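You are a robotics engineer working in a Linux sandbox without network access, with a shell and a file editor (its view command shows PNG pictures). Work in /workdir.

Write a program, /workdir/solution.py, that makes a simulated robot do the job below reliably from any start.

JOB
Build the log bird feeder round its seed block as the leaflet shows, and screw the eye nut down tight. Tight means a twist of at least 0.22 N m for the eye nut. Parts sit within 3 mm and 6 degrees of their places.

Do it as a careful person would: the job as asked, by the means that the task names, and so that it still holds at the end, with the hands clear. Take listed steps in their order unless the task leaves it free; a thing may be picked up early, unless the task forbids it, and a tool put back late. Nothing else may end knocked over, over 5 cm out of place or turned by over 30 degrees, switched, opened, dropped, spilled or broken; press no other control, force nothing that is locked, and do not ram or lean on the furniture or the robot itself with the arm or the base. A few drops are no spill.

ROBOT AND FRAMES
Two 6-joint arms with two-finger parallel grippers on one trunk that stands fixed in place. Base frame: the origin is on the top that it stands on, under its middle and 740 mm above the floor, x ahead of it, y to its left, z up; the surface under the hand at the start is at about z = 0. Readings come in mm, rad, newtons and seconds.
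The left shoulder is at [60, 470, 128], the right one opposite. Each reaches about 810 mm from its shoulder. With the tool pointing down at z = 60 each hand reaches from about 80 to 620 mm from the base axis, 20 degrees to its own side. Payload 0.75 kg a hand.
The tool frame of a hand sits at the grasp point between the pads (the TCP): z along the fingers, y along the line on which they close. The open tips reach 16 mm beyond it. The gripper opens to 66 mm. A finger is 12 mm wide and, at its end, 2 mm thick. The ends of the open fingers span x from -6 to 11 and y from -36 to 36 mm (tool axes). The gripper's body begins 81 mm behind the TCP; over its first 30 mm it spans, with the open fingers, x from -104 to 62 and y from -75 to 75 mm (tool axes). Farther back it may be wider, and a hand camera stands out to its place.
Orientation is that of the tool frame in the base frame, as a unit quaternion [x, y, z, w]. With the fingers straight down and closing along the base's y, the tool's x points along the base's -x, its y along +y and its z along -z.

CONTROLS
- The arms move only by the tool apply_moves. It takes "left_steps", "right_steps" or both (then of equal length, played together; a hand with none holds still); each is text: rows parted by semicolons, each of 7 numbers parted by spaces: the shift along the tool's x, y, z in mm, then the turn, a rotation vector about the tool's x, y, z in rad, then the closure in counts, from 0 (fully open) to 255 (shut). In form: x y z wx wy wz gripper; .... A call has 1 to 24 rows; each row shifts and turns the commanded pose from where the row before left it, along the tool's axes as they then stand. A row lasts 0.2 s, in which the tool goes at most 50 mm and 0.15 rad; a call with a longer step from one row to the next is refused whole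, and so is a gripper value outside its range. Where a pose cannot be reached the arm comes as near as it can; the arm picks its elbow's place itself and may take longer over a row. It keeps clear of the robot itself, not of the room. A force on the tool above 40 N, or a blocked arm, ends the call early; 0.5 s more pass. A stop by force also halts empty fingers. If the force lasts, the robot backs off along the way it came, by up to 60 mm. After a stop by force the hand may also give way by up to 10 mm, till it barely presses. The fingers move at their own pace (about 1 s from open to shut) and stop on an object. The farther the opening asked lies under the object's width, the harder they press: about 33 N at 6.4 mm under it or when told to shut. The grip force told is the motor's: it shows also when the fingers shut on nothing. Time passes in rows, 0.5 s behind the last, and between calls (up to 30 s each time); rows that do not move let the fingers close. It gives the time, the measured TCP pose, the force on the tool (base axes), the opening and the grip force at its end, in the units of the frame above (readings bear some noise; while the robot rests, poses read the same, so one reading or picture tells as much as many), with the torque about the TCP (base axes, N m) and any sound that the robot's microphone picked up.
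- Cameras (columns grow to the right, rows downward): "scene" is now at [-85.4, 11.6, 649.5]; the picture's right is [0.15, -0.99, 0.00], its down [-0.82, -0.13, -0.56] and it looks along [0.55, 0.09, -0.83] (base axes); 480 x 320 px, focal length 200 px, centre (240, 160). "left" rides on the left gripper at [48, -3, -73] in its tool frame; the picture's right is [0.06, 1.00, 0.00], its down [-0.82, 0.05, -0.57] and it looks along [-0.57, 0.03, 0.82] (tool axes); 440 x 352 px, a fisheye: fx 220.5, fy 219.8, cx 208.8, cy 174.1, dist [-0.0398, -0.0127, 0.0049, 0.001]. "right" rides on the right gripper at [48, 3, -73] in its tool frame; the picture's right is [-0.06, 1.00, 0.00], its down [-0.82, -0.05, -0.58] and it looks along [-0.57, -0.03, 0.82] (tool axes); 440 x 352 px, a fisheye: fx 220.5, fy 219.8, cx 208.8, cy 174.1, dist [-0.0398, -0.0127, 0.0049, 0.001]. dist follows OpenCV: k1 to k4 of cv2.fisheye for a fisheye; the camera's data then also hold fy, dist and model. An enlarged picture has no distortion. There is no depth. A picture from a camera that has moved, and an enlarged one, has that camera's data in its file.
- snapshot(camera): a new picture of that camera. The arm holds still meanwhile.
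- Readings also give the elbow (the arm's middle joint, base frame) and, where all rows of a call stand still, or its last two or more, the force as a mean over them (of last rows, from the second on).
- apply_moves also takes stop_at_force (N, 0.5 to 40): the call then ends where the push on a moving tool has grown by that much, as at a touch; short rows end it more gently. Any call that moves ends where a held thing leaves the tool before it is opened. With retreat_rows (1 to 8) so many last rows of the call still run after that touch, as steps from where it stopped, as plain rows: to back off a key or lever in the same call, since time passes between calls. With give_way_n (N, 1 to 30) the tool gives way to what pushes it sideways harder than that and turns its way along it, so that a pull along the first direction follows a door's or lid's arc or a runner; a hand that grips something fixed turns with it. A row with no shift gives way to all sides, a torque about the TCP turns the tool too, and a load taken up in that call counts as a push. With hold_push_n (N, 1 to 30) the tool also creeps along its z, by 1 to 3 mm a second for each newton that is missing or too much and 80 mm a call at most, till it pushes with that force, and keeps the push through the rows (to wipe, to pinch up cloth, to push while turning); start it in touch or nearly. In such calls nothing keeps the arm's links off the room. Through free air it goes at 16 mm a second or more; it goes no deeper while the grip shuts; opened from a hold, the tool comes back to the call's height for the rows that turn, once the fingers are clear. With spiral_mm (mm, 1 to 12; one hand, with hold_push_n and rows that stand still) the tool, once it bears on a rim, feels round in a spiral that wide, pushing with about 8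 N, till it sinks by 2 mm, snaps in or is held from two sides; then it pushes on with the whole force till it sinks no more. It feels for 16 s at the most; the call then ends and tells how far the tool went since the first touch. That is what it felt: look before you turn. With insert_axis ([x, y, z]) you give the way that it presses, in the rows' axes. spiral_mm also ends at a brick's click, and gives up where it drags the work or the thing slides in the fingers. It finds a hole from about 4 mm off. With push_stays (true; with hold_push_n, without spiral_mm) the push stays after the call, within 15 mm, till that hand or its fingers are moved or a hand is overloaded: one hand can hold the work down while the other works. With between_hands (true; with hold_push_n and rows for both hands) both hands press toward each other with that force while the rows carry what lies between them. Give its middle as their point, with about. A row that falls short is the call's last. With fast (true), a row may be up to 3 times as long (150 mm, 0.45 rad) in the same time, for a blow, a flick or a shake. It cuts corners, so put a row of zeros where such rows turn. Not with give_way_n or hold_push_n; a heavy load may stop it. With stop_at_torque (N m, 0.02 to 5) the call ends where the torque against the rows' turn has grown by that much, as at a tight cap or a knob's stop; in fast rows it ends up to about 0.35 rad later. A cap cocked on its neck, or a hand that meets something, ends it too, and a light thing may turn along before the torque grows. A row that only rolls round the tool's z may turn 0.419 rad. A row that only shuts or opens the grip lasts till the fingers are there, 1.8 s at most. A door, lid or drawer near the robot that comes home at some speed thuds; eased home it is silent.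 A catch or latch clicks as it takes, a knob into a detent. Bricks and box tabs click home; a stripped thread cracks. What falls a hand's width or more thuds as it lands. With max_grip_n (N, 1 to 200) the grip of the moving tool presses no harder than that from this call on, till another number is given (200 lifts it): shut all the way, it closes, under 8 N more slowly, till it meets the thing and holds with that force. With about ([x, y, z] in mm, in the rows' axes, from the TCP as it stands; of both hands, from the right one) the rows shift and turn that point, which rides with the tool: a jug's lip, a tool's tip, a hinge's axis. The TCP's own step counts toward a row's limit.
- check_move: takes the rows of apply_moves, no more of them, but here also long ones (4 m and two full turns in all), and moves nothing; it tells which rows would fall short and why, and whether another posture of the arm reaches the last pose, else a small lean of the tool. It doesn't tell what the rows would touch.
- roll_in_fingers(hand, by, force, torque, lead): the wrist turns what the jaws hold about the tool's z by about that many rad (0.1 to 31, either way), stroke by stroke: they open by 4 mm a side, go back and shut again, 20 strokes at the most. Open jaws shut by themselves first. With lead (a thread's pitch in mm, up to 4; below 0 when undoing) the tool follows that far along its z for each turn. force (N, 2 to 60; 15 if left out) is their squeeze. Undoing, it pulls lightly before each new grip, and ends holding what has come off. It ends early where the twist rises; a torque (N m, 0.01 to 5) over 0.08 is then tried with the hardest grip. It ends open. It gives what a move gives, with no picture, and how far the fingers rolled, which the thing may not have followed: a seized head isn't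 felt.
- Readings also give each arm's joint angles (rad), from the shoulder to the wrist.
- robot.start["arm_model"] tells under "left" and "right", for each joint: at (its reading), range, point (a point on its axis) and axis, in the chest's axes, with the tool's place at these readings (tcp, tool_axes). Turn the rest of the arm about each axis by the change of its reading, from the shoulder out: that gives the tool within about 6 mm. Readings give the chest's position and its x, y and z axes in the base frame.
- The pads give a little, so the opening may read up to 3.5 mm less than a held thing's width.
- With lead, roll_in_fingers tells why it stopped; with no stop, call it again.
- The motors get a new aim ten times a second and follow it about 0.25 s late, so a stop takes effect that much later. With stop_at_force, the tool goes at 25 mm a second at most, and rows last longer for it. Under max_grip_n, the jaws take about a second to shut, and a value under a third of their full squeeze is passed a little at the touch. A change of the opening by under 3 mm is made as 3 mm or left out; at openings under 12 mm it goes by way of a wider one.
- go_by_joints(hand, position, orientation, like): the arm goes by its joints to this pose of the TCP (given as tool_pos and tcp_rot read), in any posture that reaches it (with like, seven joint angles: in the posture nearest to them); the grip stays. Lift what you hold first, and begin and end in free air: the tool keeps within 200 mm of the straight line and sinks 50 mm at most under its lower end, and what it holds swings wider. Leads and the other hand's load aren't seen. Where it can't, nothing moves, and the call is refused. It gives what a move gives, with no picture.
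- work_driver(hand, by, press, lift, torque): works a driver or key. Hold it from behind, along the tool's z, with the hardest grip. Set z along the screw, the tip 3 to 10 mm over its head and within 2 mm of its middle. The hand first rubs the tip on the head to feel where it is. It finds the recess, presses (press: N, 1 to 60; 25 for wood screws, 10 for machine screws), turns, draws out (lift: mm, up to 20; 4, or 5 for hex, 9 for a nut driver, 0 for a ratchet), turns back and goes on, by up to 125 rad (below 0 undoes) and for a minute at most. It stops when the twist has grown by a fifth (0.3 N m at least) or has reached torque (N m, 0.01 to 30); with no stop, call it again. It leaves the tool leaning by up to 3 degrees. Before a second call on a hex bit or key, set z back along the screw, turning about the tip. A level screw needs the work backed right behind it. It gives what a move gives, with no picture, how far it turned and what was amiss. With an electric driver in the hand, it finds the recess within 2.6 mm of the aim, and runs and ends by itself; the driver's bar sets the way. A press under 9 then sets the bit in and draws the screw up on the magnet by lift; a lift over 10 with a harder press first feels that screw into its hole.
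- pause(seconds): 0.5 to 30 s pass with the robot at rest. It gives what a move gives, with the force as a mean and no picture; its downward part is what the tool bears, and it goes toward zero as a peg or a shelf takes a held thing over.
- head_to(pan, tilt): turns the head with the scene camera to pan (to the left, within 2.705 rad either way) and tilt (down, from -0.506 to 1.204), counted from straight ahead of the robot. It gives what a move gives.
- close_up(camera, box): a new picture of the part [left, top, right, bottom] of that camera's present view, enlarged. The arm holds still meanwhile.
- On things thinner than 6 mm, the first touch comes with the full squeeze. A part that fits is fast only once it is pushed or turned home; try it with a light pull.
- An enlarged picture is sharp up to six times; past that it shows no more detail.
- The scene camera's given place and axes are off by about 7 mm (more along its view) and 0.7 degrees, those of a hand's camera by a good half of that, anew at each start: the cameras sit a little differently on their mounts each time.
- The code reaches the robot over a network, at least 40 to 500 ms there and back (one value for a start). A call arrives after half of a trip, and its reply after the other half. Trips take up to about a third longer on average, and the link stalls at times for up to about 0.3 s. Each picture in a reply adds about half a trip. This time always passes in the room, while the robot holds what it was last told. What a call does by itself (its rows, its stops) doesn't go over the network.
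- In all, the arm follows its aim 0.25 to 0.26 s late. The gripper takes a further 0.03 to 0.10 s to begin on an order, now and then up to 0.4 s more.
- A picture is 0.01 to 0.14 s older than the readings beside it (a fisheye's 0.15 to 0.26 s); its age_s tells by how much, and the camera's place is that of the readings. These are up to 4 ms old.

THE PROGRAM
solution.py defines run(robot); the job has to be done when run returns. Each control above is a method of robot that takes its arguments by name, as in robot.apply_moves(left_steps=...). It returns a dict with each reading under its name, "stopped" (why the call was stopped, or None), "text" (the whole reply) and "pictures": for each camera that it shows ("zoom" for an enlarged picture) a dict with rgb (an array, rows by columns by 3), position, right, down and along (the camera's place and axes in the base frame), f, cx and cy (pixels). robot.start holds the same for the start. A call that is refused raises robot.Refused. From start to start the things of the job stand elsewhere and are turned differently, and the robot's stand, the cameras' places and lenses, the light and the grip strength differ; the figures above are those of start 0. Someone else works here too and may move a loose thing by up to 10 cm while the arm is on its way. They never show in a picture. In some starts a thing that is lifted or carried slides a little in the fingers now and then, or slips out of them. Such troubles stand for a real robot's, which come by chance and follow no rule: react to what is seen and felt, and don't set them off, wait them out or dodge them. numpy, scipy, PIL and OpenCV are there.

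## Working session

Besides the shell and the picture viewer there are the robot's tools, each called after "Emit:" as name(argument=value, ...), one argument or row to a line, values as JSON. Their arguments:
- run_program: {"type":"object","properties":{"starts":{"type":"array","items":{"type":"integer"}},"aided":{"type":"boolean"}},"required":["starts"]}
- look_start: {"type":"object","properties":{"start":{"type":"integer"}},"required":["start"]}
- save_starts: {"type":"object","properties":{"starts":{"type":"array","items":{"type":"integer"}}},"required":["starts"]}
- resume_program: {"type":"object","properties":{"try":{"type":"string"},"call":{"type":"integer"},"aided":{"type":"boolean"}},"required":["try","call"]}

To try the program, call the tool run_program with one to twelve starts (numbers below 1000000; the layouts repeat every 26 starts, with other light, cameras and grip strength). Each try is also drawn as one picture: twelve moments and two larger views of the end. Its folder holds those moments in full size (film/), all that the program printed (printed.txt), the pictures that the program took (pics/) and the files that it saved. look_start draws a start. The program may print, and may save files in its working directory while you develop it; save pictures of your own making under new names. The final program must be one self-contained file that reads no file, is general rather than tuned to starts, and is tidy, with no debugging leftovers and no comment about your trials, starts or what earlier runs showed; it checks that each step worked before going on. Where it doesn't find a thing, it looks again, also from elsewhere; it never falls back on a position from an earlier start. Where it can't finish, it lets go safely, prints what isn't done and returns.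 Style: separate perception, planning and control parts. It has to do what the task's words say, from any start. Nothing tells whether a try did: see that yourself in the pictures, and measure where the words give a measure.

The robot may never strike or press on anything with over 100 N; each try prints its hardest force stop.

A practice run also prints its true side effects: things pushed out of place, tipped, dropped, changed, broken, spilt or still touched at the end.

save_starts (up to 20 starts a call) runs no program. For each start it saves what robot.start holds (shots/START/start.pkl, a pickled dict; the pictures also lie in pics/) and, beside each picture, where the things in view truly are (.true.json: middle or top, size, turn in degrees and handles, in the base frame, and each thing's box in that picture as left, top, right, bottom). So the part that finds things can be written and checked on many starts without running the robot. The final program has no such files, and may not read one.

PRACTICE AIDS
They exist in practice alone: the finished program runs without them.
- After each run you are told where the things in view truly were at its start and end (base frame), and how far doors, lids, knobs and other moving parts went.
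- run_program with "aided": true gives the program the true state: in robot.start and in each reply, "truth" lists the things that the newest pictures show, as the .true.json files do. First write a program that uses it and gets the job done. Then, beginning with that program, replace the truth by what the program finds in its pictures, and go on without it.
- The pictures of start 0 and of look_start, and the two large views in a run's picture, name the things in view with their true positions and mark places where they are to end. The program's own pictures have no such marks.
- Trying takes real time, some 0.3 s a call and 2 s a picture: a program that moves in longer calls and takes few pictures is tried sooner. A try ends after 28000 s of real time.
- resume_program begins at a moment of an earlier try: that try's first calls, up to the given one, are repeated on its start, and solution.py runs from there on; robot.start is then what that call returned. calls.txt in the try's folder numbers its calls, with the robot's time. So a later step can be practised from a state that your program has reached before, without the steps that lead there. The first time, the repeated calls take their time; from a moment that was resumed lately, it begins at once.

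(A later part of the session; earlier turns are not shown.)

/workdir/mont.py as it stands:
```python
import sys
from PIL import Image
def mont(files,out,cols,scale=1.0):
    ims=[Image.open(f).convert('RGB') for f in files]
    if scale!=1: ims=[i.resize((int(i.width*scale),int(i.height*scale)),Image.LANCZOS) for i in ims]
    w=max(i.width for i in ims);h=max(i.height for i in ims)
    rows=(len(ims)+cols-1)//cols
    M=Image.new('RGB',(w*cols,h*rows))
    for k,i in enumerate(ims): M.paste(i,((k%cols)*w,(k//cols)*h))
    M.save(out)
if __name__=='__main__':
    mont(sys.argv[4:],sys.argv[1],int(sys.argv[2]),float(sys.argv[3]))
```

```bash
cd /workdir; cat src/h_control.py src/i_looks.py
```

```text
# ======================================================================================
# Control: the arms
# ======================================================================================

class Trouble(Exception):
    """A step has not worked out."""


class Drift:
    """Where the hand truly is for given joint readings, as learnt from looks.

    The state is an offset for each joint, a shift and a turn of the arm's foot, and a twist
    of the hand that holds only near the posture of the last look.
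    """

    NEAR = np.diag([1.5] * 3 + [0.006] * 3) ** 2

    def __init__(self, plain):
        self.plain, self.link = plain, copy.copy(plain)
        self.state, self.last = np.zeros(18), np.zeros(6)
        self.covariance = np.diag([0.03] * 6 + [7.0] * 3 + [0.012] * 3 + [0.0] * 6) ** 2
        self.covariance[12:, 12:] = self.NEAR

    def _kept(self, joints):
        return np.exp(-np.linalg.norm((joints - self.last) * (2, 2, 2, 1, 1, 0.5)) ** 2)

    def hand(self, joints):
        return nudge(self.link.tool(joints), self._kept(joints) * self.state[12:])

    def posture(self, hand):
        near = self._kept(self.link.postures(hand)[0]) * self.state[12:]
        return self.link.postures(nudge(hand, -near))[0]

    def _foresee(self, joints):
        """The hand's twist for each of the state's numbers, and the state's covariance, in this posture."""
        foot = np.eye(6)
        foot[:3, 3:] = np.cross(np.eye(3), self.link.tool(joints)[:3, 3] - self.link.shoulder).T
        keep = np.concatenate([np.ones(12), np.full(6, min(self._kept(joints), 0.95))])
        covariance = self.covariance * np.outer(keep, keep)
        covariance[12:, 12:] += (1 - keep[-1] ** 2) * self.NEAR
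        return np.hstack([self.link.jacobian(joints), foot, np.eye(6)]), covariance

    def doubt(self, joints):
        """The covariance of the hand's pose."""
        basis, covariance = self._foresee(joints)
        return basis @ covariance @ basis.T

    def learn(self, joints, hand, doubt):
        """Take in a look that has put the hand at this pose, and has left this doubt."""
        basis, covariance = self._foresee(joints)
        before = basis @ covariance @ basis.T
        gain = covariance @ basis.T @ np.linalg.inv(before)
        error = offset(hand, self.hand(joints))
        self.state[12:] *= self._kept(joints)
        self.state += gain @ error
        self.covariance, self.last = covariance - gain @ (before - doubt) @ gain.T, joints
        self.link.zero = self.state[:6].copy()
        self.link.shoulder, self.link.lean = self.plain.shoulder + self.state[6:9], rotation(self.state[9:12])
        self.state[12:] = offset(hand, self.link.tool(joints))


class Play:
    """How far each joint's command must lead it: by its sag, and by its friction in the way that it goes."""

    SCATTER = np.array([1.6, 2.2, 2.8, 3.3, 3.0, 3.3]) / 1000
    LEAST_MOVE = np.array([0.9, 0.9, 1.0, 2.4, 1.8, 3.5]) / 1000

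    def __init__(self):
        self.state = np.array([[0, -12, -2, 0, -3, 0], [2.5, 14, 6, 2.5, 2.5, 3]]).T / 1000
        self.covariance = np.array([np.diag([0.012, 0.4 * friction]) ** 2 for friction in self.state[:, 1]])
        self.way = np.zeros(6)

    @property
    def sag(self):
        return self.state[:, 0]

    def loosen(self, change):
        """Allow for a change of the load that the joints bear."""
        self.covariance[:, 0, 0] += (change * np.array([0.15, 1, 1, 0.8, 0.6, 0.4])) ** 2

    def commands(self, start, postures):
        """Commands for these postures. A joint that need not move is left in the middle of its play."""
        self.way, commands = np.zeros(6), []
        for posture in postures:
            moves = np.abs(posture - start) > self.LEAST_MOVE
            self.way, start = np.where(moves, np.sign(posture - start), self.way), np.where(moves, posture, start)
            commands.append(start + self.sag + self.way * self.state[:, 1])
        return np.array(commands)

    def learn(self, start, goal, end):
        """Take in where the joints have come to rest after a move through free air."""
        self.loosen(0.0007 + 0.012 * min(np.abs(goal - start).max(), 1.0))
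        error = goal - end + 0.002 * self.way * (np.abs(end - start) < 0.0005)
        for k in np.flatnonzero((self.way != 0) | (np.abs(error) > 0.005)):
            basis = np.array([1, self.way[k] or -np.sign(error[k])])
            spread = self.covariance[k] @ basis
            gain = spread / (basis @ spread + self.SCATTER[k] ** 2)
            self.state[k] += gain * (error[k] + (self.way[k] - basis[1]) * self.state[k, 1])
            self.covariance[k] += np.diag([0, 0.0002 ** 2]) - np.outer(gain, spread)


class Arm:
    """One arm: the bodies that stand for it, and its moves. Poses are true ones, not readings."""

    def __init__(self, rig, side):
        self.rig, self.side = rig, side
        start = rig.robot.start
        self.plain = Linkage(start['arm_model'][side], start['chest position'])
        self.drift = Drift(self.plain)
        self.link = self.drift.link
        self.hand = Body(np.eye(4))
        self.held, self.width, self.closure = None, 0.0, 0
        self.play = Play()
        self.read(start)
        self.aim, self.aim_known = self.plain.tool(self.joints), False
        reading = pose(start[side + '_tool_pos'], Rotation.from_quat(start[side + '_tcp_rot']).as_matrix())
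        self.camera = Camera(inverse(reading) @ given_pose(start['pictures'][side]), self.hand)

    def read(self, reply):
        self.joints = np.array(reply[self.side + '_joint angles'])[Linkage.REAL]
        self.opening = reply[self.side + '_opening']
        self.hand.pose = self.drift.hand(self.joints)
        self.bodies = gripper_bodies(self.hand, self.opening) + limb_bodies(self.link, self.joints)
        self.tips, self.roots, self.palm = self.bodies[:2], self.bodies[2:4], self.bodies[4]

    def bodies_at(self, hand, opening):
        return gripper_bodies(Body(hand), opening) + limb_bodies(self.link, self.drift.posture(hand))

    def _rows(self, aims):
        """Rows that take the commanded pose through these poses, split where a step is too long."""
        rows = []
        for aim in aims:
            distance, angle = apart(aim, self.aim)
            count = int(max(distance / 48, angle / 8.3)) + 1
            start, twist = self.aim, offset(aim, self.aim)
            for k in range(1, count + 1):
                target = nudge(start, twist * k / count)
                step, self.aim = inverse(self.aim) @ target, target
                rows.append(' '.join(f'{value:.5f}' for value in [*step[:3, 3], *rotvec(step)]) + f' {self.closure}')
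        return rows

    def send(self, aims, **options):
        """Play the rows for these commanded poses; the last reply tells whether they were stopped."""
        rows = self._rows(aims)
        for first in range(0, len(rows), 24):
            reply = self.rig.call('apply_moves', **{self.side + '_steps': ';'.join(rows[first:first + 24])}, **options)
            if reply['stopped']:
                self.lose_aim()
                break
        return reply

    def lose_aim(self):
        self.aim, self.aim_known = self.plain.tool(self.joints + self.play.sag), False

    def renew_aim(self, aim=None):
        """In free air, make the commanded pose known again: where the hand is, or at a new aim."""
        aim = self.plain.tool(self.joints + self.play.sag) if aim is None else aim
        self.rig.call('go_by_joints', hand=self.side, position=aim[:3, 3].tolist(),
                      orientation=Rotation.from_matrix(aim[:3, :3]).as_quat().tolist())
        self.aim, self.aim_known = aim, True

    def _paced(self, postures, pace):
        """Postures for the rows of a move along these, at up to pace mm a row, gentle at both ends."""
        places = carry(self.plain.tool(postures), [(0, 0, 0), (0, 0, -200), (150, 0, 0)])
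        steps = np.maximum(np.linalg.norm(np.diff(places, axis=0), axis=2).max(axis=1),
                           200 * np.abs(np.diff(postures, axis=0)).max(axis=1))
        along = np.concatenate([[0], np.cumsum(steps + 1e-6)])
        count = int(along[-1] / pace + min(along[-1] / 8, 2.5)) + 1
        speeds = np.minimum(np.minimum(np.arange(count), np.arange(count)[::-1]) + 1, 3)
        at = along[-1] * np.cumsum(speeds) / speeds.sum()
        return np.column_stack([np.interp(at, along, column) for column in postures.T])

    def follow(self, postures, pace=30.0, free=True, **options):
        """Move through these postures. In free air, learn from where the joints come to rest."""
        start, goal = self.joints, postures[-1]
        aims = self.plain.tool(self.play.commands(start, self._paced(np.vstack([start, postures]), pace)))
        reply = self.send([*aims, aims[-1]], **options)
        if reply['stopped'] and not options:
            raise Trouble(f"the {self.side} arm was stopped: {reply['stopped']}")
        if free and np.abs(goal - self.joints).max() > 0.07:
            self.lose_aim()
            raise Trouble(f'the {self.side} arm has fallen short')
        if free:
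            self.play.learn(start, goal, self.joints)
        return reply

    def trace(self, poses, pace=15.0, **options):
        """Move the hand through these poses."""
        return self.follow(np.array([self.drift.posture(p) for p in poses]), pace, **options)

    def glide(self, goal, pace=15.0, within=None, **options):
        """Move the hand straight to a pose, and then correct it till it is within so many mm."""
        reply = self.trace(line(self.hand.pose, goal)[1:], pace, **options)
        if within:
            self.settle(goal, within)
        return reply

    def settle(self, goal, within, marks=((0, 0, 0), (0, 0, -40), (0, 40, 0))):
        """Correct the hand till some points of it are within so many mm across, and twice that in height."""
        for attempt in range(10):
            error = (carry(goal, marks) - carry(self.hand.pose, marks)) * (1, 1, 0.5)
            if np.linalg.norm(error, axis=1).max() < within * (1 + attempt / 10):
                return
            self.trace([goal])

    def travel(self, goal, space):
        """Take the hand to a pose by a free path."""
        if not self.aim_known:
            self.renew_aim()
        load = self.held and carry(self.held.local, self.held.kind.dots)
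        corners = Path(self.link, self.joints, self.drift.posture(goal), self.opening, space, load).find()
        if corners is None:
            raise Trouble(f'no free path for the {self.side} arm')
        self.follow(np.vstack([np.linspace(a, b, 20)[1:] for a, b in zip(corners, corners[1:])]), 25.0 if self.held else 35.0)

    def spread(self, opening):
        """Set the fingers so far apart."""
        self.closure = int(round(255 * (1 - np.clip(opening / FULL_OPENING, 0, 1))))
        self.send([self.aim] * 2)

    def squeeze(self, force):
        self.closure = 255
        self.send([self.aim] * 3, max_grip_n=force)


class Rig:
    """The robot with its two arms, whose bodies follow every reply."""

    def __init__(self, robot):
        self.robot = robot
        self.arms = [Arm(self, 'left'), Arm(self, 'right')]

    def call(self, control, **arguments):
        try:
            reply = getattr(self.robot, control)(**arguments)
        except self.robot.Refused as refusal:
            raise Trouble(f'{control} was refused: {refusal}') from refusal
        for arm in self.arms:
            if arm.side + '_joint angles' in reply:
                arm.read(reply)
        return reply

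    def other(self, arm):
        return self.arms[arm is self.arms[0]]

    def bodies(self):
        return [body for arm in self.arms for body in arm.bodies]
# ======================================================================================
# Perception: looking through the robot's cameras
# ======================================================================================

class Eyes:
    """Takes pictures, and brings the world and the hands into line with them."""

    def __init__(self, rig, world):
        self.rig, self.world = rig, world
        self.head = self.wide = None

    def _picture(self, camera, box=None):
        if box is None:
            return self.rig.call('snapshot', camera=camera)['pictures'][camera]
        return self.rig.call('close_up', camera=camera, box=[int(edge) for edge in box])['pictures']['zoom']

    def _close_view(self, name, whole, centre, radius):
        """An enlarged view of a ball of space, from the camera that took the whole view."""
        middle = whole.project(centre)
        half = max(radius * whole.focal[0] / np.linalg.norm(centre - whole.position), 27)
        half = np.minimum(np.array([1.5 if name == 'scene' else 1, 1]) * int(half), whole.size // 2)
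        middle = np.clip(middle, half, whole.size - half).round()
        return View(self._picture(name, [*(middle - half), *(middle + half)]), whole.parent)

    def _panorama(self):
        """Six enlarged pictures of the table, joined into one."""
        tile = np.array([3, 2]) * min(int(self.wide.focal[0] / 5), 53)
        top = self.wide.project(np.array([760.0, 0, 70]))[1]
        corner = np.clip([self.wide.size[0] / 2 - 1.5 * tile[0], top], 0, self.wide.size - tile * (3, 2)).astype(int)
        rows = [[self._picture('scene', [*(corner + tile * (i, j)), *(corner + tile * (i + 1, j + 1))])
                 for i in range(3)] for j in range(2)]
        return dict(rows[0][0], rgb=np.vstack([np.hstack([picture['rgb'] for picture in row]) for row in rows]))

    def blockers(self, view):
        """All that may hide something from a view."""
        own = [arm.palm for arm in self.rig.arms if view.rides_on(arm.hand)]
        return [self.world.table, *self.world.parts, *(body for body in self.rig.bodies() if body not in own)]

    def calibrate_hand(self, arm):
        """Find where the hand's camera sits, from the fingertips at several openings."""
        arm.camera.balance(self._picture(arm.side))
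        sights = []
        for opening in (25.0, 45.0, FULL_OPENING):
            arm.spread(opening)
            view = View(self._picture(arm.side, (100, 80, 320, 300)), arm.camera)
            sights.append((view, arm.tips, arm.roots))
        Fit(sights, {arm.camera: information(4.0, 0.4)}).run((16, 12, 8, 5, 3, 2, 1, 1))

    def first_survey(self):
        """Set up the head camera by the things that stand on the table, and find all parts."""
        world = self.world
        self.rig.call('head_to', pan=0.0, tilt=0.9)
        picture = self._picture('scene')
        self.head = Camera(given_pose(picture))
        self.head.balance(picture)
        self.wide = View(picture, self.head)
        view = View(self._panorama(), self.head)
        world.table = find_table(self.wide)
        for bar in (0.7, 0.6, 0.5):
            world.discover(view, (RACK, FLOOR), self.rig.bodies(), bar)
        if not world.parts:
            raise Trouble('the feeder floor is not in sight')
        ahead = self.head.pose[:3, 2]
        along = shift(*(ahead * np.mean([part.position[2] for part in world.parts]) / -ahead[2]))
        for body in (self.head, *world.parts):
            body.pose = along @ body.pose
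        self._settle(view, world.parts, information(12.0, 0.7))
        world.table = find_table(self.wide)
        for bar in (0.75, 0.6, 0.4):
            world.discover(self.wide, (LEAFLET,), self.rig.bodies(), bar)
        for leaflet in world.of(LEAFLET):
            lower(leaflet, self.head.position, [])
        self._discover(view, self.rig.bodies(), information(5.0, 0.5))

    def _settle(self, view, parts, head_belief=None):
        """Put these parts down on what bears them, and fit them (and perhaps the head camera) to a view."""
        for part in sorted(parts, key=lambda part: part.kind not in FIXTURES):
            lower(part, view.position, self.world.of(FLOOR, RACK, PARTS_TRAY))
        free = {part: rest_belief(part.kind) for part in parts}
        if head_belief is not None:
            free[self.head] = head_belief
        Fit([(view, parts, self.blockers(view))], free).run((4.0, 2.0, 1.5))

    def _discover(self, view, blockers, head_belief=None):
        known = [] if head_belief is not None else list(self.world.parts)
        for bar in (0.72, 0.66, 0.6, 0.52):
            self.world.discover(view, KINDS[1:], blockers, bar)
        found = [part for part in self.world.parts if part not in known and part.kind is not LEAFLET]
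        if found:
            self._settle(view, found, head_belief)

    def survey(self):
        """Forget the parts that are no longer where they were, and find them anew."""
        world = self.world
        view = View(self._panorama(), self.head)
        parts = world.loose()
        fit = Fit([(view, [*parts, *world.feeder()], self.blockers(view))],
                  {part: rest_belief(part.kind, slip=3.0, swing=3.0) for part in (*parts, world.floor)}).run((3.0, 1.5))
        gone = [part for part in parts if fit.support(part)[0] < 0.5]
        world.parts = [part for part in world.parts if part not in gone]
        self._discover(view, self.rig.bodies())

    def _sight(self, view):
        """The parts that lie in a view, with all that may hide them."""
        parts = [part for part in self.world.parts if part.kind is not LEAFLET
                 and view.shows(view.project(carry(part.pose, part.kind.dots))).any()]
        return view, parts, self.blockers(view)

    def look(self, arm, target=None, close=None, helper=None, head=None, held_belief=None):
        """Fit the hand, what it holds, the feeder and the target to new pictures.

        close and head are balls (centre, radius) to enlarge in the hand's and the head's camera;
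        helper is the other arm, whose camera then looks too.
        """
        arms = [arm, helper] if helper else [arm]
        views = {each: [View(self._picture(each.side), each.camera)] for each in arms}
        for each in arms if close else ():
            views[each].append(self._close_view(each.side, views[each][0], *close))
        sights = [self._sight(view) for each in arms for view in views[each]]
        if head:
            sights.append(self._sight(self._close_view('scene', self.wide, *head)))
        seen = list(dict.fromkeys(part for _, parts, _ in sights for part in parts))
        free = {each.hand: np.linalg.inv(each.drift.doubt(each.joints)) for each in arms}
        others = [part for part in self.world.loose() if part in seen and part is not target]
        free.update({part: information(2.0, 2.0) for part in others})
        free[self.world.floor] = information((2.0, 2.0, 0.1), (0.1, 0.1, 0.7))
        if target:
            free[target] = information(2.0, 3.0) if target.parent else rest_belief(target.kind, slip=4.0, swing=4.0)
        if head:
            free[self.head] = information(2.5, 0.2)
        for each in self.rig.arms:
            if each.held in seen:
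                free[each.held] = held_belief if held_belief is not None else information((1.5, 0.5, 1.5), (1.5, 3.0, 1.5), each.hand.pose)
        for each in arms:
            doubt = np.sqrt(np.diag(each.drift.doubt(each.joints))[3:].sum()) / DEG
            if doubt > 1.5:
                resting = [part for part in seen if not part.rides_on(each.hand)]
                wrist = carry(each.hand.pose, -150 * Z)
                swing_into_place(views[each][:1], each.hand, wrist, resting, self.blockers(views[each][0]), min(2.5 * doubt, 7.0))
        fit = Fit(sights, free).run((8.0, 4.0, 2.0, 1.2))
        fit.share = fit.support(*seen)[0]
        fit.shares = {part: fit.support(part) for part in seen}
        fit.undo(others + [self.head] * bool(head))
        if fit.share < 0.4:
            fit.undo(free)
            raise Trouble(f'the {arm.side} camera does not show things where they should be')
        for each in arms:
            each.drift.learn(each.joints, each.hand.pose, fit.covariance_of(each.hand))
        return fit
```

```bash
cd /workdir; cat src/j_job.py exp/dbg.py exp/e8.py exp/e6.py build.py dev.py
```

```text
# ======================================================================================
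# The job
# ======================================================================================

def tool_at(position, lean=0.0, toward=0.0):
    """A tool pose that points down, leaning by so many degrees toward a heading."""
    return shift(*position) @ turn(Z, toward) @ turn(Y, 180 - lean)


class Builder:
    def __init__(self, robot):
        self.rig, self.world = Rig(robot), World()
        self.eyes = Eyes(self.rig, self.world)

    def obstacles(self):
        """The parts that no hand holds."""
        return [part for part in self.world.parts if not any(part is arm.held for arm in self.rig.arms)]

    def space(self, arm):
        other = self.rig.other(arm)
        return Space(self.obstacles() + other.bodies + [other.held] * bool(other.held))

    @staticmethod
    def rest_pose(arm):
        return tool_at((300, np.sign(arm.link.shoulder[1]) * 480, 290))

    def begin(self):
        """Raise both hands out of the head camera's view, set up the cameras and find the parts."""
        for arm in self.rig.arms:
            arm.follow((arm.joints - 0.22 * np.eye(6)[1])[None], free=False)
            arm.renew_aim(self.rest_pose(arm))
            self.eyes.calibrate_hand(arm)
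        self.eyes.first_survey()
        for arm in self.rig.arms:
            side = np.sign(arm.link.shoulder[1])
            arm.travel(tool_at((400, side * 300, 230), -10, -side * 30), self.space(arm))
            self.eyes.look(arm)

    def park(self, arm):
        if apart(arm.hand.pose, self.rest_pose(arm))[0] > 40:
            arm.travel(self.rest_pose(arm), self.space(arm))

    def approach(self, arm, station, **sights):
        """Go to a station near things; where the hand's place there is in doubt, look from farther back first."""
        for back in (130.0, 70.0):
            doubt = arm.drift.doubt(arm.drift.posture(station))
            if np.sqrt(np.trace(doubt[:3, :3])) > back / 14:
                stops = [station @ shift(z=-back), shift(z=back / 2) @ station @ shift(z=-back / 2), shift(z=back) @ station]
                costs = stance_costs(arm.link, np.array([stops]), arm.opening, self.space(arm))
                if np.isfinite(costs.min()):
                    arm.travel(stops[np.argmin(costs)], self.space(arm))
                    self.eyes.look(arm, **sights)
        arm.travel(station, self.space(arm))

    def close_on(self, grip, helper=None):
        """Bring the fingers round a part, guided by the hand's camera, and close them."""
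        arm, part, tool = grip.arm, grip.part, grip.tool
        arm.spread(grip.width + (10 if helper else 12))
        self.approach(arm, part.pose @ tool @ shift(z=-BACK_OFF), helper=helper)
        for _ in range(3):
            close = (part.position, 45.0) if part.kind in (COLLAR, NUT) else None
            fit = self.eyes.look(arm, part, close=close, helper=helper)
            if fit.shares.get(part, (0, 0))[0] < 0.45:
                raise Trouble(f'the {part.kind.name} is not where it was')
            station = part.pose @ tool @ shift(z=-BACK_OFF)
            distance, angle = apart(station, arm.hand.pose)
            if distance < 4 and angle < 3:
                break
            arm.glide(station)
        arm.glide(part.pose @ tool @ shift(z=-14), within=2.0)
        arm.glide(part.pose @ tool, within=1.3)
        arm.squeeze(part.kind.squeeze)
        if abs(arm.opening + 1.5 - grip.width) > 4:
            raise Trouble(f'the fingers have not closed on the {part.kind.name}')
        part.attach(arm.hand)
        arm.held, arm.width = part, grip.width

    def take(self, grip):
        self.park(self.rig.other(grip.arm))
        self.close_on(grip)
        grip.arm.glide(shift(z=25) @ grip.arm.hand.pose)

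    def hand_over(self, giver, place, grip):
        """Hold the part at this place in the air, and have the other hand take it."""
        giver.travel(place @ inverse(giver.held.local), self.space(giver))
        self.eyes.look(giver)
        self.close_on(grip._replace(part=giver.held), giver)
        giver.spread(giver.width + 10)
        giver.held = None
        giver.glide(giver.hand.pose @ shift(z=-BACK_OFF))
        self.park(giver)

    def hover(self, arm, seat, height):
        return shift(z=height) @ self.world.floor.pose @ seat @ inverse(arm.held.local)

    def misfit(self, arm, seat, marks):
        """How far the marks of the held part are from their places."""
        return carry(arm.held.pose, marks) - carry(self.world.floor.pose @ seat, marks)

    def align(self, arm, seat, height, marks, within, **sights):
        """Look and correct, till the marks of the held part are within so many mm of straight above their places."""
        for _ in range(5):
            self.eyes.look(arm, **sights)
            error = self.misfit(arm, seat, marks)
            print('    align', np.round(error, 1).tolist())
            if np.linalg.norm(error[:, :2], axis=1).max() < within and np.abs(error[:, 2] - height).max() < 2.0:
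                return
            arm.settle(self.hover(arm, seat, height), 0.7 * within, carry(arm.held.local, marks))

    def release(self, arm, seat):
        part = arm.held
        arm.spread(arm.width + 7)
        part.parent, part.local, arm.held = self.world.floor, seat, None
        arm.glide(arm.hand.pose @ shift(z=-BACK_OFF))
        fit = self.eyes.look(arm, part)
        print('    seated', np.round(fit.shares.get(part, 0), 2), offset(part.local, seat) * [1, 1, 1, 57, 57, 57])
        part.local = seat

    def lay(self, arm, seat):
        """Lay the held log or gable into the notches."""
        self.approach(arm, self.hover(arm, seat, 25))
        self.eyes.look(arm)
        arm.glide(self.hover(arm, seat, 8))
        self.align(arm, seat, 8, [(-45, 0, 0), (45, 0, 0)], 1.2)
        arm.glide(self.hover(arm, seat, 0), pace=3.0, free=False)
        self.release(arm, seat)

    def enter(self, arm, seat, depth):
        """Set the held part's hole on the tip of the rod, and lower it by about so much."""
        kind = arm.held.kind
        top, mouth = entry_height(kind, seat), [kind.mouth * Z]
        rod = carry(self.world.floor.pose, DIM['rod_top'] * Z)
        small = kind in (COLLAR, NUT)
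        self.approach(arm, self.hover(arm, seat, top + 15))
        self.eyes.look(arm, head=(rod - 90 * Z, 150))
        sights = dict(head=(rod - 20 * Z, 110), close=(rod, 40.0) if small else None)
        for _ in range(6):
            arm.glide(self.hover(arm, seat, top + 3))
            self.align(arm, seat, top + 3, mouth, 0.7, **sights)
            arm.glide(self.hover(arm, seat, top - depth - 3), pace=3.0, free=False)
            self.eyes.look(arm, **sights)
            error = self.misfit(arm, seat, mouth)[0]
            print('    enter', error - top * Z)
            if error[2] < top - depth / 2 and np.linalg.norm(error[:2]) < 2.2:
                return
        raise Trouble(f'the {kind.name} does not go over the rod')

    def thread(self, arm, seat):
        """Lower the held part down the rod onto its seat."""
        self.enter(arm, seat, 6.0)
        top = entry_height(arm.held.kind, seat)
        for height in np.linspace(top, 12, int(top / 50) + 1)[1:]:
            arm.glide(self.hover(arm, seat, height), pace=10.0, free=False)
            self.eyes.look(arm)
        arm.glide(self.hover(arm, seat, 0), pace=4.0, free=False)
        self.release(arm, seat)

    def start_nut(self, arm, seat):
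        """Set the nut on the rod and give it its first turn."""
        nut = arm.held
        self.enter(arm, seat, 2.0)
        arm.trace([self.hover(arm, seat @ turn(Z, -angle), -5) for angle in range(0, 76, 3)], free=False)
        arm.spread(arm.width + 12)
        angle = heading((inverse(self.world.floor.pose) @ nut.pose)[:3, 0])
        nut.parent, nut.local, arm.held = self.world.floor, shift(z=DIM['rod_top'] - 2) @ turn(Z, angle), None
        arm.glide(arm.hand.pose @ shift(z=-BACK_OFF))

    def bring(self, kind, seats):
        """Take a part of this kind to one of the seats, the harder one first."""
        floor = self.world.floor
        planner = max((Planner(self.rig.arms, self.obstacles(), kind, floor.pose @ seat) for seat in seats), key=lambda p: p.hardness)
        seat = inverse(floor.pose) @ planner.seat
        grip = planner.taking(self.world.loose(kind))
        if grip is None:
            raise Trouble(f'there is no way to take a {kind.name} to its seat')
        print(kind.name, 'cost %.1f' % grip.cost, grip.arm.side, P6(grip.part.pose), P6(grip.part.pose @ grip.tool))
        self.take(grip)
        arm = grip.arm
        planner = Planner(self.rig.arms, self.obstacles(), kind, floor.pose @ seat)
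        cost, place = planner.seating(arm, grip.tool[None], [grip.width])
        if cost[0] > planner.HAND_OVER + planner.hardness:
            meeting = planner.meeting(arm, inverse(arm.held.local)[None], np.array([arm.width]), np.zeros(1))
            if meeting and meeting[2].cost < cost[0]:
                grip = meeting[2]
                print('  hand-over', P6(meeting[1]))
                self.hand_over(arm, *meeting[1:])
                arm = grip.arm
                cost, place = planner.seating(arm, grip.tool[None], [grip.width])
        if not np.isfinite(cost[0]):
            raise Trouble(f'the {kind.name} cannot be seated as it is held')
        index = int(np.argmin([apart(each, seat)[0] for each in seats]))
        seat = inverse(planner.seat) @ place[0]
        seat = seats[index] @ seat
        (self.start_nut if kind is NUT else self.lay if kind.mouth is None else self.thread)(arm, seat)
        return index
import pickle,time,traceback
np.set_printoptions(precision=1,suppress=True,linewidth=220)
def P6(p): return np.r_[p[:3,3],Rotation.from_matrix(p[:3,:3]).as_euler('ZYX',degrees=True)]
def overlay(view,bodies,blockers=(),S=2):
    im=cv2.resize(view.rgb[:,:,::-1].clip(0,255).astype(np.uint8),None,fx=S,fy=S,interpolation=cv2.INTER_CUBIC)
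    tr=Trace(view,list(bodies),[*bodies,*[b for b in blockers if b not in bodies]])
    if len(tr.local):
        tr.scan(3);e,m=tr.match(tr.points(),1.2)
        for p,a,s,mm in zip(tr.pixels,tr.across,tr.span,m):
            t=a[::-1]*(1,-1)*s*0.25
            cv2.line(im,tuple((((p-t+.5)*S-.5)*16).astype(int)),tuple((((p+t+.5)*S-.5)*16).astype(int)),(255,255,0) if mm>0.4 else (255,0,255),1,cv2.LINE_AA,4)
    return im
DBG=dict(n=0,calls=0,t=0,t0=time.time())
_look=Eyes.look
def look(self,arm,*a,**k):
    DBG['n']+=1;n=DBG['n'];_run=Fit.run;last=[]
    def run(f,s):
        _run(f,s)
        if not last:
            for i,(v,B,bl) in enumerate(f.sights):
                if B: cv2.imwrite(f'L{n:03d}_{i}.jpg',overlay(v,B+(arm.tips if v.parent is arm.camera else []),bl,1.5),[cv2.IMWRITE_JPEG_QUALITY,88])
        last.append(f);return f
    Fit.run=run;before=arm.drift.hand(arm.joints);held=arm.held and arm.held.local;fl=self.world.floor.pose
    try: fit=_look(self,arm,*a,**k)
    finally:
        Fit.run=_run
        tg=a[0] if a else arm.held;f=last[0] if last else None
        print(f"  L{n} c{DBG['calls']} {arm.side[0]} share %.2f"%getattr(f,'share',0),'%.2f'%f.shares[tg][0] if hasattr(f,'shares') and tg in f.shares else '','hand',offset(arm.hand.pose,before)*[1,1,1,57,57,57],
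              *(['held',offset(arm.held.local,held)*[1,1,1,57,57,57]] if held is not None else []),'floor',(offset(self.world.floor.pose,fl)*[1,1,1,57,57,57])[[0,1,5]])
    return fit
Eyes.look=look
_call=Rig.call
def call(self,c,**k):
    r=_call(self,c,**k);DBG['calls']+=1;DBG['t']=r.get('t',DBG['t']);DBG['last']=r
    if r['stopped'] or any(w in r['text'].lower() for w in ('sound','short','thud','click','crack')): print('  !!',DBG['calls'],c,r['stopped'],'|',' / '.join(l for l in r['text'].split('\n') if not l.startswith(('left_','right_','t:','chest','head p')))[:300])
    return r
Rig.call=call
_squeeze=Arm.squeeze
def squeeze(self,f):
    _squeeze(self,f);print('  grip',self.side,self.opening,DBG['last'][self.side+'_finger_force'])
Arm.squeeze=squeeze
def show(B):
    print(' | '.join(p.kind.name[:4]+str(P6(p.pose).round(0).astype(int).tolist()).replace(', ',',') for p in B.world.parts))
_send=Arm.send;JL=[]
def send(self,aims,**k):
    q0=self.joints;r=_send(self,aims,**k)
    JL.append((self.side,q0,self.plain.postures(np.array(aims))[0],self.joints,DBG['calls'],self.held is not None));pickle.dump(JL,open('joints.pkl','wb'));return r
Arm.send=send
_follow=Arm.follow;FL={}
def follow(self,p,*a,**k):
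    try: return _follow(self,p,*a,**k)
    finally: FL[DBG['calls']]=p[-1];pickle.dump(FL,open('goals.pkl','wb'))
Arm.follow=follow
import io,zlib,base64
def _names():
    d={}
    for k,v in list(globals().items()):
        if isinstance(v,(type,Kind,Shape)) and getattr(v,'__module__',__name__)==__name__: d[k]=v
        if isinstance(v,Kind): d[k+'.shape']=v.shape
    for s in (-1,1): d[f'TIPS{s}']=TIPS[s];d[f'ROOTS{s}']=ROOTS[s]
    return d
def checkpoint(B,extra=None):
    ids={id(v):k for k,v in _names().items()};ids[id(B.rig.robot)]='robot'
    for b in [*B.world.parts,*B.rig.bodies()]:
        if b.stamp is not None: ids[id(b.stamp)]='none'
    for a in ('rgb','smooth','colour'):
        if getattr(B.eyes.wide,a) is not None: ids[id(getattr(B.eyes.wide,a))]='none'
    class P(pickle.Pickler):
        def persistent_id(s,o): return ids.get(id(o))
    f=io.BytesIO();P(f).dump((B,extra,{k:DBG[k] for k in ('n','calls','t')}));open('cp_%d.bin'%DBG['calls'],'wb').write(zlib.compress(f.getvalue()))
    print('CP',DBG['calls'],'t',round(DBG['t']),'real',round(time.time()-DBG['t0']))
def restore(robot,blob=None):
    names=_names();names['robot']=robot;names['none']=None
    class U(pickle.Unpickler):
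        def persistent_load(s,k): return names[k]
    B,extra,d=U(io.BytesIO(zlib.decompress(blob or base64.b64decode(CHECKPOINT)))).load();DBG.update(d)
    return B,extra
def run(robot):
    if 'CHECKPOINT' in globals(): B,todo=restore(robot);todo=[(KINDS[k],s) for k,s in todo]
    else: B=Builder(robot);todo=None
    try:
        if todo is None: B.begin();show(B);todo=assembly()
        while todo:
            kind,seats=todo[0]
            checkpoint(B,[(KINDS.index(k),s) for k,s in todo])
            seats.pop(B.bring(kind,seats))
            if not seats: todo.pop(0)
        checkpoint(B,[])
    except Exception: traceback.print_exc(file=__import__('sys').stdout)
    for a in B.rig.arms: print(a.side,a.play.state.T.ravel()*1000,a.drift.state[:12]*np.r_[[1000]*6,1,1,1,1000,1000,1000])
def tell(tag,B,arm):
    r=B.rig.call('close_up',camera='scene',box=BOX);im=r['pictures']['zoom']['rgb']
    h=B.rig.call('close_up',camera=arm.side,box=[120,90,320,290])['pictures']['zoom']['rgb']
    DBG['k']=DBG.get('k',0)+1
    cv2.imwrite('T%02d.jpg'%DBG['k'],np.hstack([im,cv2.resize(h,(320,320))])[:,:,::-1])
    print('T',DBG['k'],'c',DBG['calls'],tag,'hand',P6(arm.hand.pose),'open',arm.opening,[t for t in r.get('truth',[]) if t['name']=='eye nut'])
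def run(robot):
    global BOX
    B=Builder(robot)
    try:
        B.begin();show(B)
        rod=carry(B.world.floor.pose,215*Z);c=B.eyes.wide.project(rod).astype(int);BOX=[int(v) for v in (c[0]-40,c[1]-27,c[0]+41,c[1]+27)]
        arm=B.rig.arms[0];part=B.world.of(NUT)[0];sp=B.space()
        NUT.tools=np.array([grasp((0,0,26),40,180,13)]);NUT.widths=np.array([7.]);NUT.costs=np.zeros(1)
        c,poses=taking_costs(arm.link,part,sp);print(c)
        tool=inverse(part.pose)@poses[0]@NUT.tools[0]
        B.take(arm,part,tool,7.0)
        seat=inverse(B.world.floor.pose)@shift(*carry(B.world.floor.pose,DIM['rod_top']*Z))@turn(Z,178)@NUT.tools[0]@inverse(tool)
        checkpoint(B,seat);B.thread(arm,seat);tell("hover",B,arm);checkpoint(B,(seat,BOX))
        arm.glide(B.hover(arm,seat,-5),pace=2,free=False);tell('down',B,arm);print(DBG['last']['text'])
        r=arm.trace([B.world.floor.pose@shift(z=-6)@turn(Z,-a)@seat@inverse(arm.held.local) for a in range(0,91,3)],pace=14,free=False);print(r['text'])
        tell('turned',B,arm)
        checkpoint(B,(seat,BOX));arm.spread(30);tell("open",B,arm);checkpoint(B,(seat,BOX))
    except Exception: traceback.print_exc(file=__import__('sys').stdout)
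    for a in B.rig.arms: print(a.side,a.play.state.T*1000)
"""build.py [test files | checkpoint.bin]: concatenate src (and test files that override run) into solution.py"""
import glob,sys,base64
src=''.join(open(f).read() for f in sorted(glob.glob('/workdir/src/*.py')))
for f in sys.argv[1:]: src+='\n\n'+(open(f).read() if f.endswith('.py') else 'CHECKPOINT=%r\n'%base64.b64encode(open(f,'rb').read()))
open('/workdir/solution.py','w').write(src.rstrip()+'\n')
compile(src,'solution.py','exec')
"""development loader: exec the src modules into one namespace"""
import glob,os,json,pickle,sys,time
_src=''.join(open(f).read() for f in sorted(glob.glob('/workdir/src/*.py')))
open('/tmp/all_src.py','w').write(_src)
exec(compile(_src,'/tmp/all_src.py','exec'))
np.set_printoptions(precision=2,suppress=True,linewidth=220)
def load_pic(path):
    d=json.load(open(path.replace('.png','.json')))
    d={k:(np.array(v) if isinstance(v,list) else v) for k,v in d.items()}
    d['rgb']=cv2.imread(path)[:,:,::-1].copy()
    return d
def grid(ims,cols,out='/workdir/m.png'):
    h=max(i.shape[0] for i in ims);w=max(i.shape[1] for i in ims)
    M=np.zeros((h*((len(ims)+cols-1)//cols),w*cols,3),np.uint8)
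    for k,i in enumerate(ims): M[k//cols*h:k//cols*h+i.shape[0],k%cols*w:k%cols*w+i.shape[1]]=i
    cv2.imwrite(out,M)
def overlay(view,bodies,blockers=(),S=2,crop=None):
    im=cv2.resize(view.rgb[:,:,::-1].clip(0,255).astype(np.uint8),None,fx=S,fy=S,interpolation=cv2.INTER_CUBIC)
    tr=Trace(view,list(bodies),[*bodies,*[b for b in blockers if b not in bodies]])
    if len(tr.local):
        tr.scan(3)
        e,m=tr.match(tr.points(),1.2)
        for p,a,s,mm in zip(tr.pixels,tr.across,tr.span,m):
            t=a[::-1]*(1,-1)*s*0.25
            c=(255,255,0) if mm>0.4 else (255,0,255)
            cv2.line(im,tuple((((p-t+.5)*S-.5)*16).astype(int)),tuple((((p+t+.5)*S-.5)*16).astype(int)),c,1,cv2.LINE_AA,4)
    if crop is not None: im=im[int(crop[1]*S):int(crop[3]*S),int(crop[0]*S):int(crop[2]*S)]
    return im
def P6(p): return np.r_[p[:3,3],Rotation.from_matrix(p[:3,:3]).as_euler('ZYX',degrees=True)]
```

```bash
cd /workdir; ls runs | tail -8; ls runs/021_start12 | head -30; ls runs/021_start12 | wc -l; grep -n "CP\|roof\|collar\|seated" runs/021_start12/printed.txt | tail -50; tail -30 runs/021_start12/printed.txt
```

```text
017_start1
018_start1
019_start1
020_start1
021_start1
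021_start12
021_start21
021_start9
L001_0.jpg
L002_0.jpg
L003_0.jpg
L004_0.jpg
L005_0.jpg
L005_1.jpg
L006_0.jpg
L006_1.jpg
L007_0.jpg
L007_1.jpg
L008_0.jpg
L008_1.jpg
L009_0.jpg
L009_1.jpg
L010_0.jpg
L011_0.jpg
L012_0.jpg
L013_0.jpg
L014_0.jpg
L015_0.jpg
L016_0.jpg
L017_0.jpg
L018_0.jpg
L019_0.jpg
L020_0.jpg
L021_0.jpg
L021_1.jpg
L022_0.jpg
L022_1.jpg
L023_0.jpg
141
3:log [526,-263,0,180,0,0] | floo[488,-2,0,-90,0,0] | leaf[316,-51,0,10,0,0] | gabl[474,161,22,-9,0,0] | gabl[481,205,22,171,0,0] | roof[506,341,82,-9,0,0] | tray[535,281,0,171,0,0] | seed[605,159,49,17,0,0] | log[439,-186,26,-90,0,1] | log[482,-339,26,-90,0,2] | log[483,-187,26,-90,0,0] | log[526,-339,26,90,0,-2] | log[529,-187,25,86,3,-1] | coll[619,248,11,-137,0,0] | log[572,-187,25,-93,-2,0] | log[570,-339,26,-90,0,2] | log[617,-187,25,-94,-3,1] | log[438,-339,26,-90,0,0] | log[615,-340,26,-90,0,2]
4:CP 30 t 50 real 87
22:    seated [  0.7 387.6] [-0.3  0.1  1.1  1.1  0.3  0.2]
23:CP 81 t 121 real 174
32:    seated [  0.8 422.6] [ 0.4 -0.2 -0.   0.1 -0.7 -0.2]
33:CP 101 t 162 real 215
47:    seated [  0.7 409.6] [ 0.3 -2.4  0.6  0.1  0.8 -0. ]
48:CP 138 t 233 real 308
59:    seated [  0.7 446.6] [ 0.2  0.4  1.1  0.1  0.1 -0.1]
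60:CP 160 t 270 real 351
69:    seated [  0.7 421.7] [ 0.2  0.5  0.3 -0.3  0.4  0. ]
70:CP 177 t 297 real 384
84:    seated [  0.6 461.3] [ 0.3  0.3  0.5 -0.2 -0.3 -0.1]
85:CP 213 t 369 real 476
94:    seated [  0.8 420.8] [-1.  -0.1  0.5  0.3 -0.5  0.2]
95:CP 235 t 417 real 533
103:    seated [  0.7 455.4] [ 0.6  0.1  1.2  0.3  0.7 -0. ]
104:CP 251 t 450 real 573
115:    seated [  0.7 437.9] [-0.2  0.2 -0.1 -0.6 -0.1 -0.3]
116:CP 274 t 484 real 617
129:    seated [  0.5 469.9] [ 0.  -0.3  3.4 -1.  -2.5 -0.7]
130:CP 307 t 553 real 713
139:    seated [  0.8 456.5] [ 0.1 -0.8  0.2  0.2  0.   0.7]
140:CP 327 t 596 real 765
151:    seated [  0.5 500.1] [-1.   0.8  3.5 -7.8 -0.4  0.8]
152:CP 352 t 649 real 834
162:    seated [  0.9 782.9] [-0.  -0.7  2.   0.1  0.6  0.1]
163:CP 375 t 695 real 891
164:roof cost 1.6 left [506.4 341.1  81.6  -9.   -0.2  -0.1] [496.3 342.7  73.7  -8.8 -60.2 179.8]
181:    seated [  0.9 913.4] [-0.1  0.1  4.9  0.2 -0.1  0.1]
182:CP 445 t 783 real 1082
183:collar cost 5.1 left [ 619.3  247.9   10.7 -137.3   -0.2   -0.4] [612.  255.9  25.6 -47.1 -39.6 179.7]
CP 445 t 783 real 1082
collar cost 5.1 left [ 619.3  247.9   10.7 -137.3   -0.2   -0.4] [612.  255.9  25.6 -47.1 -39.6 179.7]
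  L93 c451 l share 0.87 0.83 hand [-0.2  0.3 -0.3  0.   0.  -0.2] floor [ 1.2  0.7 -0. ]
  L94 c454 l share 0.88 0.81 hand [ 0.5  0.1  0.5 -0.1 -0.1  0. ] floor [ 0.7  0.4 -0. ]
  L95 c457 l share 0.87 0.83 hand [ 0.1  0.2 -0.1  0.  -0.   0. ] floor [ 0.3 -0.3 -0.1]
  grip left 22.6 7.9
  !! 465 apply_moves stopped in row 4 (left hand): the held thing left the tool; the commanded pose is now the measured one | left joints allow a turn about the tool's z of: [5.061, -0.873] / stopped in row 4 (left hand): the held thing left the tool; the commanded pose is now the measured one
Traceback (most recent call last):
  File "solution.py", line 2137, in run
    seats.pop(B.bring(kind,seats))
              ~~~~~~~^^^^^^^^^^^^
  File "solution.py", line 2029, in bring
    self.take(grip)
    ~~~~~~~~~^^^^^^
  File "solution.py", line 1933, in take
    grip.arm.glide(shift(z=25) @ grip.arm.hand.pose)
    ~~~~~~~~~~~~~~^^^^^^^^^^^^^^^^^^^^^^^^^^^^^^^^^^
  File "solution.py", line 1649, in glide
    reply = self.trace(line(self.hand.pose, goal)[1:], pace, **options)
  File "solution.py", line 1645, in trace
    return self.follow(np.array([self.drift.posture(p) for p in poses]), pace, **options)
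           ~~~~~~~~~~~^^^^^^^^^^^^^^^^^^^^^^^^^^^^^^^^^^^^^^^^^^^^^^^^^^^^^^^^^^^^^^^^^^^
  File "solution.py", line 2100, in follow
    try: return _follow(self,p,*a,**k)
                ~~~~~~~^^^^^^^^^^^^^^^
  File "solution.py", line 1635, in follow
    raise Trouble(f"the {self.side} arm was stopped: {reply['stopped']}")
<run_path>.Trouble: the left arm was stopped: stopped in row 4 (left hand): the held thing left the tool; the commanded pose is now the measured one
left [ -2.6 -29.3   4.1   7.4  -2.5  -5.7   4.5  14.4   7.    3.6   2.8   1.3] [ -0.2   7.8  -7.3  21.2  28.  -67.   24.3   2.5  -4.   -5.7  -7.3  -0.7]
right [  7.2   0.7 -13.6  -3.7   5.1   4.4   1.7  14.6   6.7   3.7   2.4   3.5] [-13.4  -4.2  -1.3  16.7  11.8  32.6  16.    0.7  -1.    1.8   2.6  -1.8]
```

```bash
cd /workdir; head -12 runs/021_start1/printed.txt | cut -c1-1500; tail -32 runs/021_start1/printed.txt | cut -c1-250
```

```text
  L1 c28 l share 0.89  hand [-2.2 17.3  0.2  1.   0.3  1.2] floor [-0.3  0.1  0. ]
  L2 c30 r share 0.90  hand [ 0.2 15.1  1.   1.  -0.5 -0.1] floor [0.2 0.7 0.1]
log [509,-246,0,-180,0,0] | floo[445,28,0,-81,0,0] | leaf[290,45,0,-7,0,0] | gabl[458,211,22,-179,0,0] | gabl[459,166,22,1,0,0] | roof[451,383,82,94,2,-2] | seed[588,188,48,-166,0,0] | log[509,-169,26,-90,0,1] | log[421,-170,26,-90,0,1] | log[598,-169,26,89,1,0] | log[465,-170,25,-90,-1,0] | log[511,-322,25,-90,0,1] | log[422,-323,25,-90,0,1] | log[466,-322,25,-90,0,1] | log[554,-322,25,-90,0,1] | log[598,-322,26,-90,0,2] | log[554,-169,26,-90,0,0] | coll[582,277,20,-129,1,-179] | eye [585,359,11,90,0,-1] | tray[498,297,0,-179,0,0]
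CP 30 t 50 real 81
seed block cost 1.7 left [ 588.2  188.    48.5 -166.3    0.1   -0.1] [ 582.2  184.    63.5   33.7  -42.1 -180. ]
  L3 c35 l share 0.79  hand [-4.7 -2.9 -2.6 -0.7 -0.1 -0.5] floor [ 0.4 -0.7 -0.1]
  L4 c37 l share 0.78 0.87 hand [ 0.6 -0.3  0.3  0.  -0.1  0. ] floor [-0.2  0.1  0. ]
  grip left 52.6 9.7
  L5 c44 l share 0.84 0.77 hand [-1.7 -0.5 -0.4 -0.3  0.2 -0. ] held [-0.3  0.3  1.7  0.7  1.5  0.6] floor [-0.1 -0.2 -0. ]
  L6 c47 l share 0.81 0.79 hand [ 0.1  0.4  0.1 -0.  -0.1  0.1] held [ 0.1 -0.   0.3  0.1  0.5  0.1] floor [ 0.  0. -0.]
    align [[-0.0, 0.3, 192.6]]
  L7 c53 l share 0.81 0.77 hand [-0.3  0.2  0.3 -0.   0.  -0. ] held [ 0.1 -0.1  0.1  0.1  0.4  0.1] floor [ 0.2 -0.1  0. ]
  L77 c328 l share 0.70 0.89 hand [ 0.5 -0.2  0.3 -0.   0.1  0.1] held [ 0.   0.1  0.  -0.2  0.  -0.1] floor [ 0.1 -0.4  0. ]
    align [[1.8, 1.8, 10.2], [2.3, 1.9, 10.3]]
  L78 c331 l share 0.71 0.89 hand [-0.1 -0.3 -0.4  0.   0.  -0. ] held [ 0. -0. -0. -0.  0. -0.] floor [0.5 0.1 0.1]
    align [[-1.0, -0.2, 8.1], [-1.4, -0.2, 7.8]]
  L79 c333 l share 0.71 0.88 hand [-0.   0.2 -0.1  0.1 -0.  -0. ] held [ 0.  0.  0. -0.  0.  0.] floor [ 0.1 -0.2  0.1]
    align [[0.2, -0.1, 7.7], [0.2, -0.1, 7.8]]
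  L80 c337 l share 0.71 0.86 hand [ 0.3 -0.5  0.7 -0.  -0.1 -0. ] floor [-0.9 -0.1  0.1]
    seated [  0.9 757.7] [ 0.5  0.2  0.3 -0.4  0.3 -0.2]
CP 337 t 666 real 807
roof cost 1.3 left [450.6 383.1  82.5  94.1   1.5  -1.8] [ 450.1  392.9   75.4  -88.5  -55.5 -176.8]
  L81 c340 l share 0.88 0.93 hand [ 0.3  0.5  0.5 -0.4  0.1 -0.1] floor [ 0.2  1.7 -0.1]
  L82 c342 l share 0.87 0.92 hand [-0.3  0.  -0.   0.   0.1 -0. ] floor [ 0.1  0.8 -0.1]
  grip left 21.5 32.8
  L83 c352 l share 0.76 0.80 hand [-0.6 -0.8  0.6  0.2 -0.1  0. ] held [ 0.5 -0.5  0.5 -0.2 -0.1 -0. ] floor [ 0.3 -1.  -0.1]
  L84 c355 l share 0.77 0.82 hand [ 0.3  0.2  0.6 -0.  -0.1  0. ] held [ 0.1 -0.1 -0.1  0.  -0.  -0.1] floor [ 0.4 -0.5  0.5]
    align [[-1.9, -0.4, 44.0]]
  L85 c360 l share 0.77 0.81 hand [ 0.  -0.2  0.2 -0.1  0.   0. ] held [-0.  -0.   0.1 -0.   0.  -0. ] floor [0.2 0.1 0.1]
    align [[-0.0, -0.1, 43.6]]
  L86 c363 l share 0.76 0.82 hand [-0.2 -0.  -0.2  0.   0.1 -0. ] held [-0.   0.  -0.1  0.   0.   0. ] floor [0.2 0.2 0.1]
    enter [ 0.7 -0.  -8.7]
  L87 c367 l share 0.78 0.78 hand [ 0.1 -0.2  0.6 -0.1 -0.1 -0. ] floor [-1.1 -0.5 -0.2]
    seated [  0.8 840.7] [ 0.4 -0.5  2.1  0.5  0.3 -0.1]
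CP 367 t 719 real 890
Traceback (most recent call last):
  File "solution.py", line 2137, in run
    seats.pop(B.bring(kind,seats))
              ~~~~~~~^^^^^^^^^^^^
  File "solution.py", line 2027, in bring
    raise Trouble(f'there is no way to take a {kind.name} to its seat')
<run_path>.Trouble: there is no way to take a collar to its seat
left [  0.9 -20.6 -19.7  -6.2   1.7  -2.1   3.5  14.1   5.7   3.6   3.3   4.9] [-4.8  0.9  9.4 -7.5  0.6 15.3 -3.1 12.2 -0.1 -1.7 -4.5 -0.2]
right [ -6.1   2.8 -10.    1.    2.3  -2.9   3.2  16.    7.7   2.9   2.5   3.1] [  1.8   5.   -3.4  -0.8 -20.9   5.1  -5.7  13.5  -0.    3.1  -2.6   0.4]
```

```bash
cd /workdir; python3 mont.py m.png 2 1 runs/021_start12/L095_0.jpg runs/021_start12/L095_1.jpg runs/021_start12/L092_0.jpg runs/021_start12/L091_1.jpg; ls runs/021_start12/film | head -20; cat shots/12/pics/*scene*.true.json | python3 -c "
import json,sys
d=json.load(sys.stdin)
print(json.dumps(d)[:3500])"
```

```text
00_0s.png
01_20s.png
02_80s.png
03_101s.png
04_138s.png
05_198s.png
06_253s.png
07_353s.png
08_448s.png
09_558s.png
10_767s.png
11_816s.png
{"time_s": 0.0, "things": [{"name": "feeder floor", "centre": [469.0, 0.0, 103.0], "size": [170.0, 170.0, 206.0], "yaw": 91.0, "tilt": 0, "foot_top_z": [0.0, 206.0], "box": [228, 156, 281, 223]}, {"name": "notched log", "centre": [598.0, -336.0, 26.0], "size": [135.0, 22.0, 22.0], "yaw": 90.0, "tilt": 0, "foot_top_z": [15.0, 37.0], "box": [327, 172, 366, 180]}, {"name": "notched log", "centre": [598.0, -184.0, 26.0], "size": [135.0, 22.0, 22.0], "yaw": 90.0, "tilt": 0, "foot_top_z": [15.0, 37.0], "box": [287, 170, 324, 178]}, {"name": "notched log", "centre": [554.0, -336.0, 26.0], "size": [135.0, 22.0, 22.0], "yaw": 90.0, "tilt": 0, "foot_top_z": [15.0, 37.0], "box": [329, 181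, 370, 189]}, {"name": "notched log", "centre": [554.0, -184.0, 26.0], "size": [135.0, 22.0, 22.0], "yaw": 90.0, "tilt": 0, "foot_top_z": [15.0, 37.0], "box": [288, 178, 326, 186]}, {"name": "notched log", "centre": [510.0, -336.0, 26.0], "size": [135.0, 22.0, 22.0], "yaw": 90.0, "tilt": 0, "foot_top_z": [15.0, 37.0], "box": [332, 190, 370, 198]}, {"name": "notched log", "centre": [510.0, -184.0, 26.0], "size": [135.0, 22.0, 22.0], "yaw": 90.0, "tilt": 0, "foot_top_z": [15.0, 37.0], "box": [288, 187, 328, 196]}, {"name": "notched log", "centre": [466.0, -336.0, 26.0], "size": [135.0, 22.0, 22.0], "yaw": 90.0, "tilt": 0, "foot_top_z": [15.0, 37.0], "box": [334, 200, 378, 209]}, {"name": "notched log", "centre": [466.0, -184.0, 26.0], "size": [135.0, 22.0, 22.0], "yaw": 90.0, "tilt": 0, "foot_top_z": [15.0, 37.0], "box": [289, 197, 331, 206]}, {"name": "notched log", "centre": [422.0, -336.0, 26.0], "size": [135.0, 22.0, 22.0], "yaw": 90.0, "tilt": 0, "foot_top_z": [15.0, 37.0], "box": [337, 210, 383, 220]}, {"name": "notched log", "centre": [422.0, -184.0, 26.0], "size": [135.0, 22.0, 22.0], "yaw": 90.0, "tilt": 0, "foot_top_z": [15.0, 37.0], "box": [290, 207, 334, 217]}, {"name": "seed block", "centre": [586.0, 162.0, 49.0], "size": [54.0, 54.0, 75.0], "yaw": 81.0, "tilt": 0, "foot_top_z": [11.0, 86.0], "box": [207, 166, 222, 179]}, {"name": "gable", "centre": [452.0, 162.0, 46.0], "size": [135.0, 22.0, 61.0], "yaw": 171.0, "tilt": 0, "foot_top_z": [15.0, 77.0], "box": [198, 181, 217, 215]}, {"name": "gable", "centre": [458.0, 205.0, 46.0], "size": [135.0, 22.0, 61.0], "yaw": 171.0, "tilt": 0, "foot_top_z": [15.0, 77.0], "box": [186, 182, 203, 213]}, {"name": "feeder roof", "centre": [483.0, 341.0, 48.0], "size": [176.0, 160.0, 74.0], "yaw": 81.0, "tilt": 0, "foot_top_z":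 [11.0, 85.0], "box": [128, 161, 193, 212]}, {"name": "copper collar", "centre": [599.0, 251.0, 16.0], "size": [28.0, 28.0, 9.0], "yaw": 81.0, "tilt": 0, "foot_top_z": [11.0, 20.0]}]}
```

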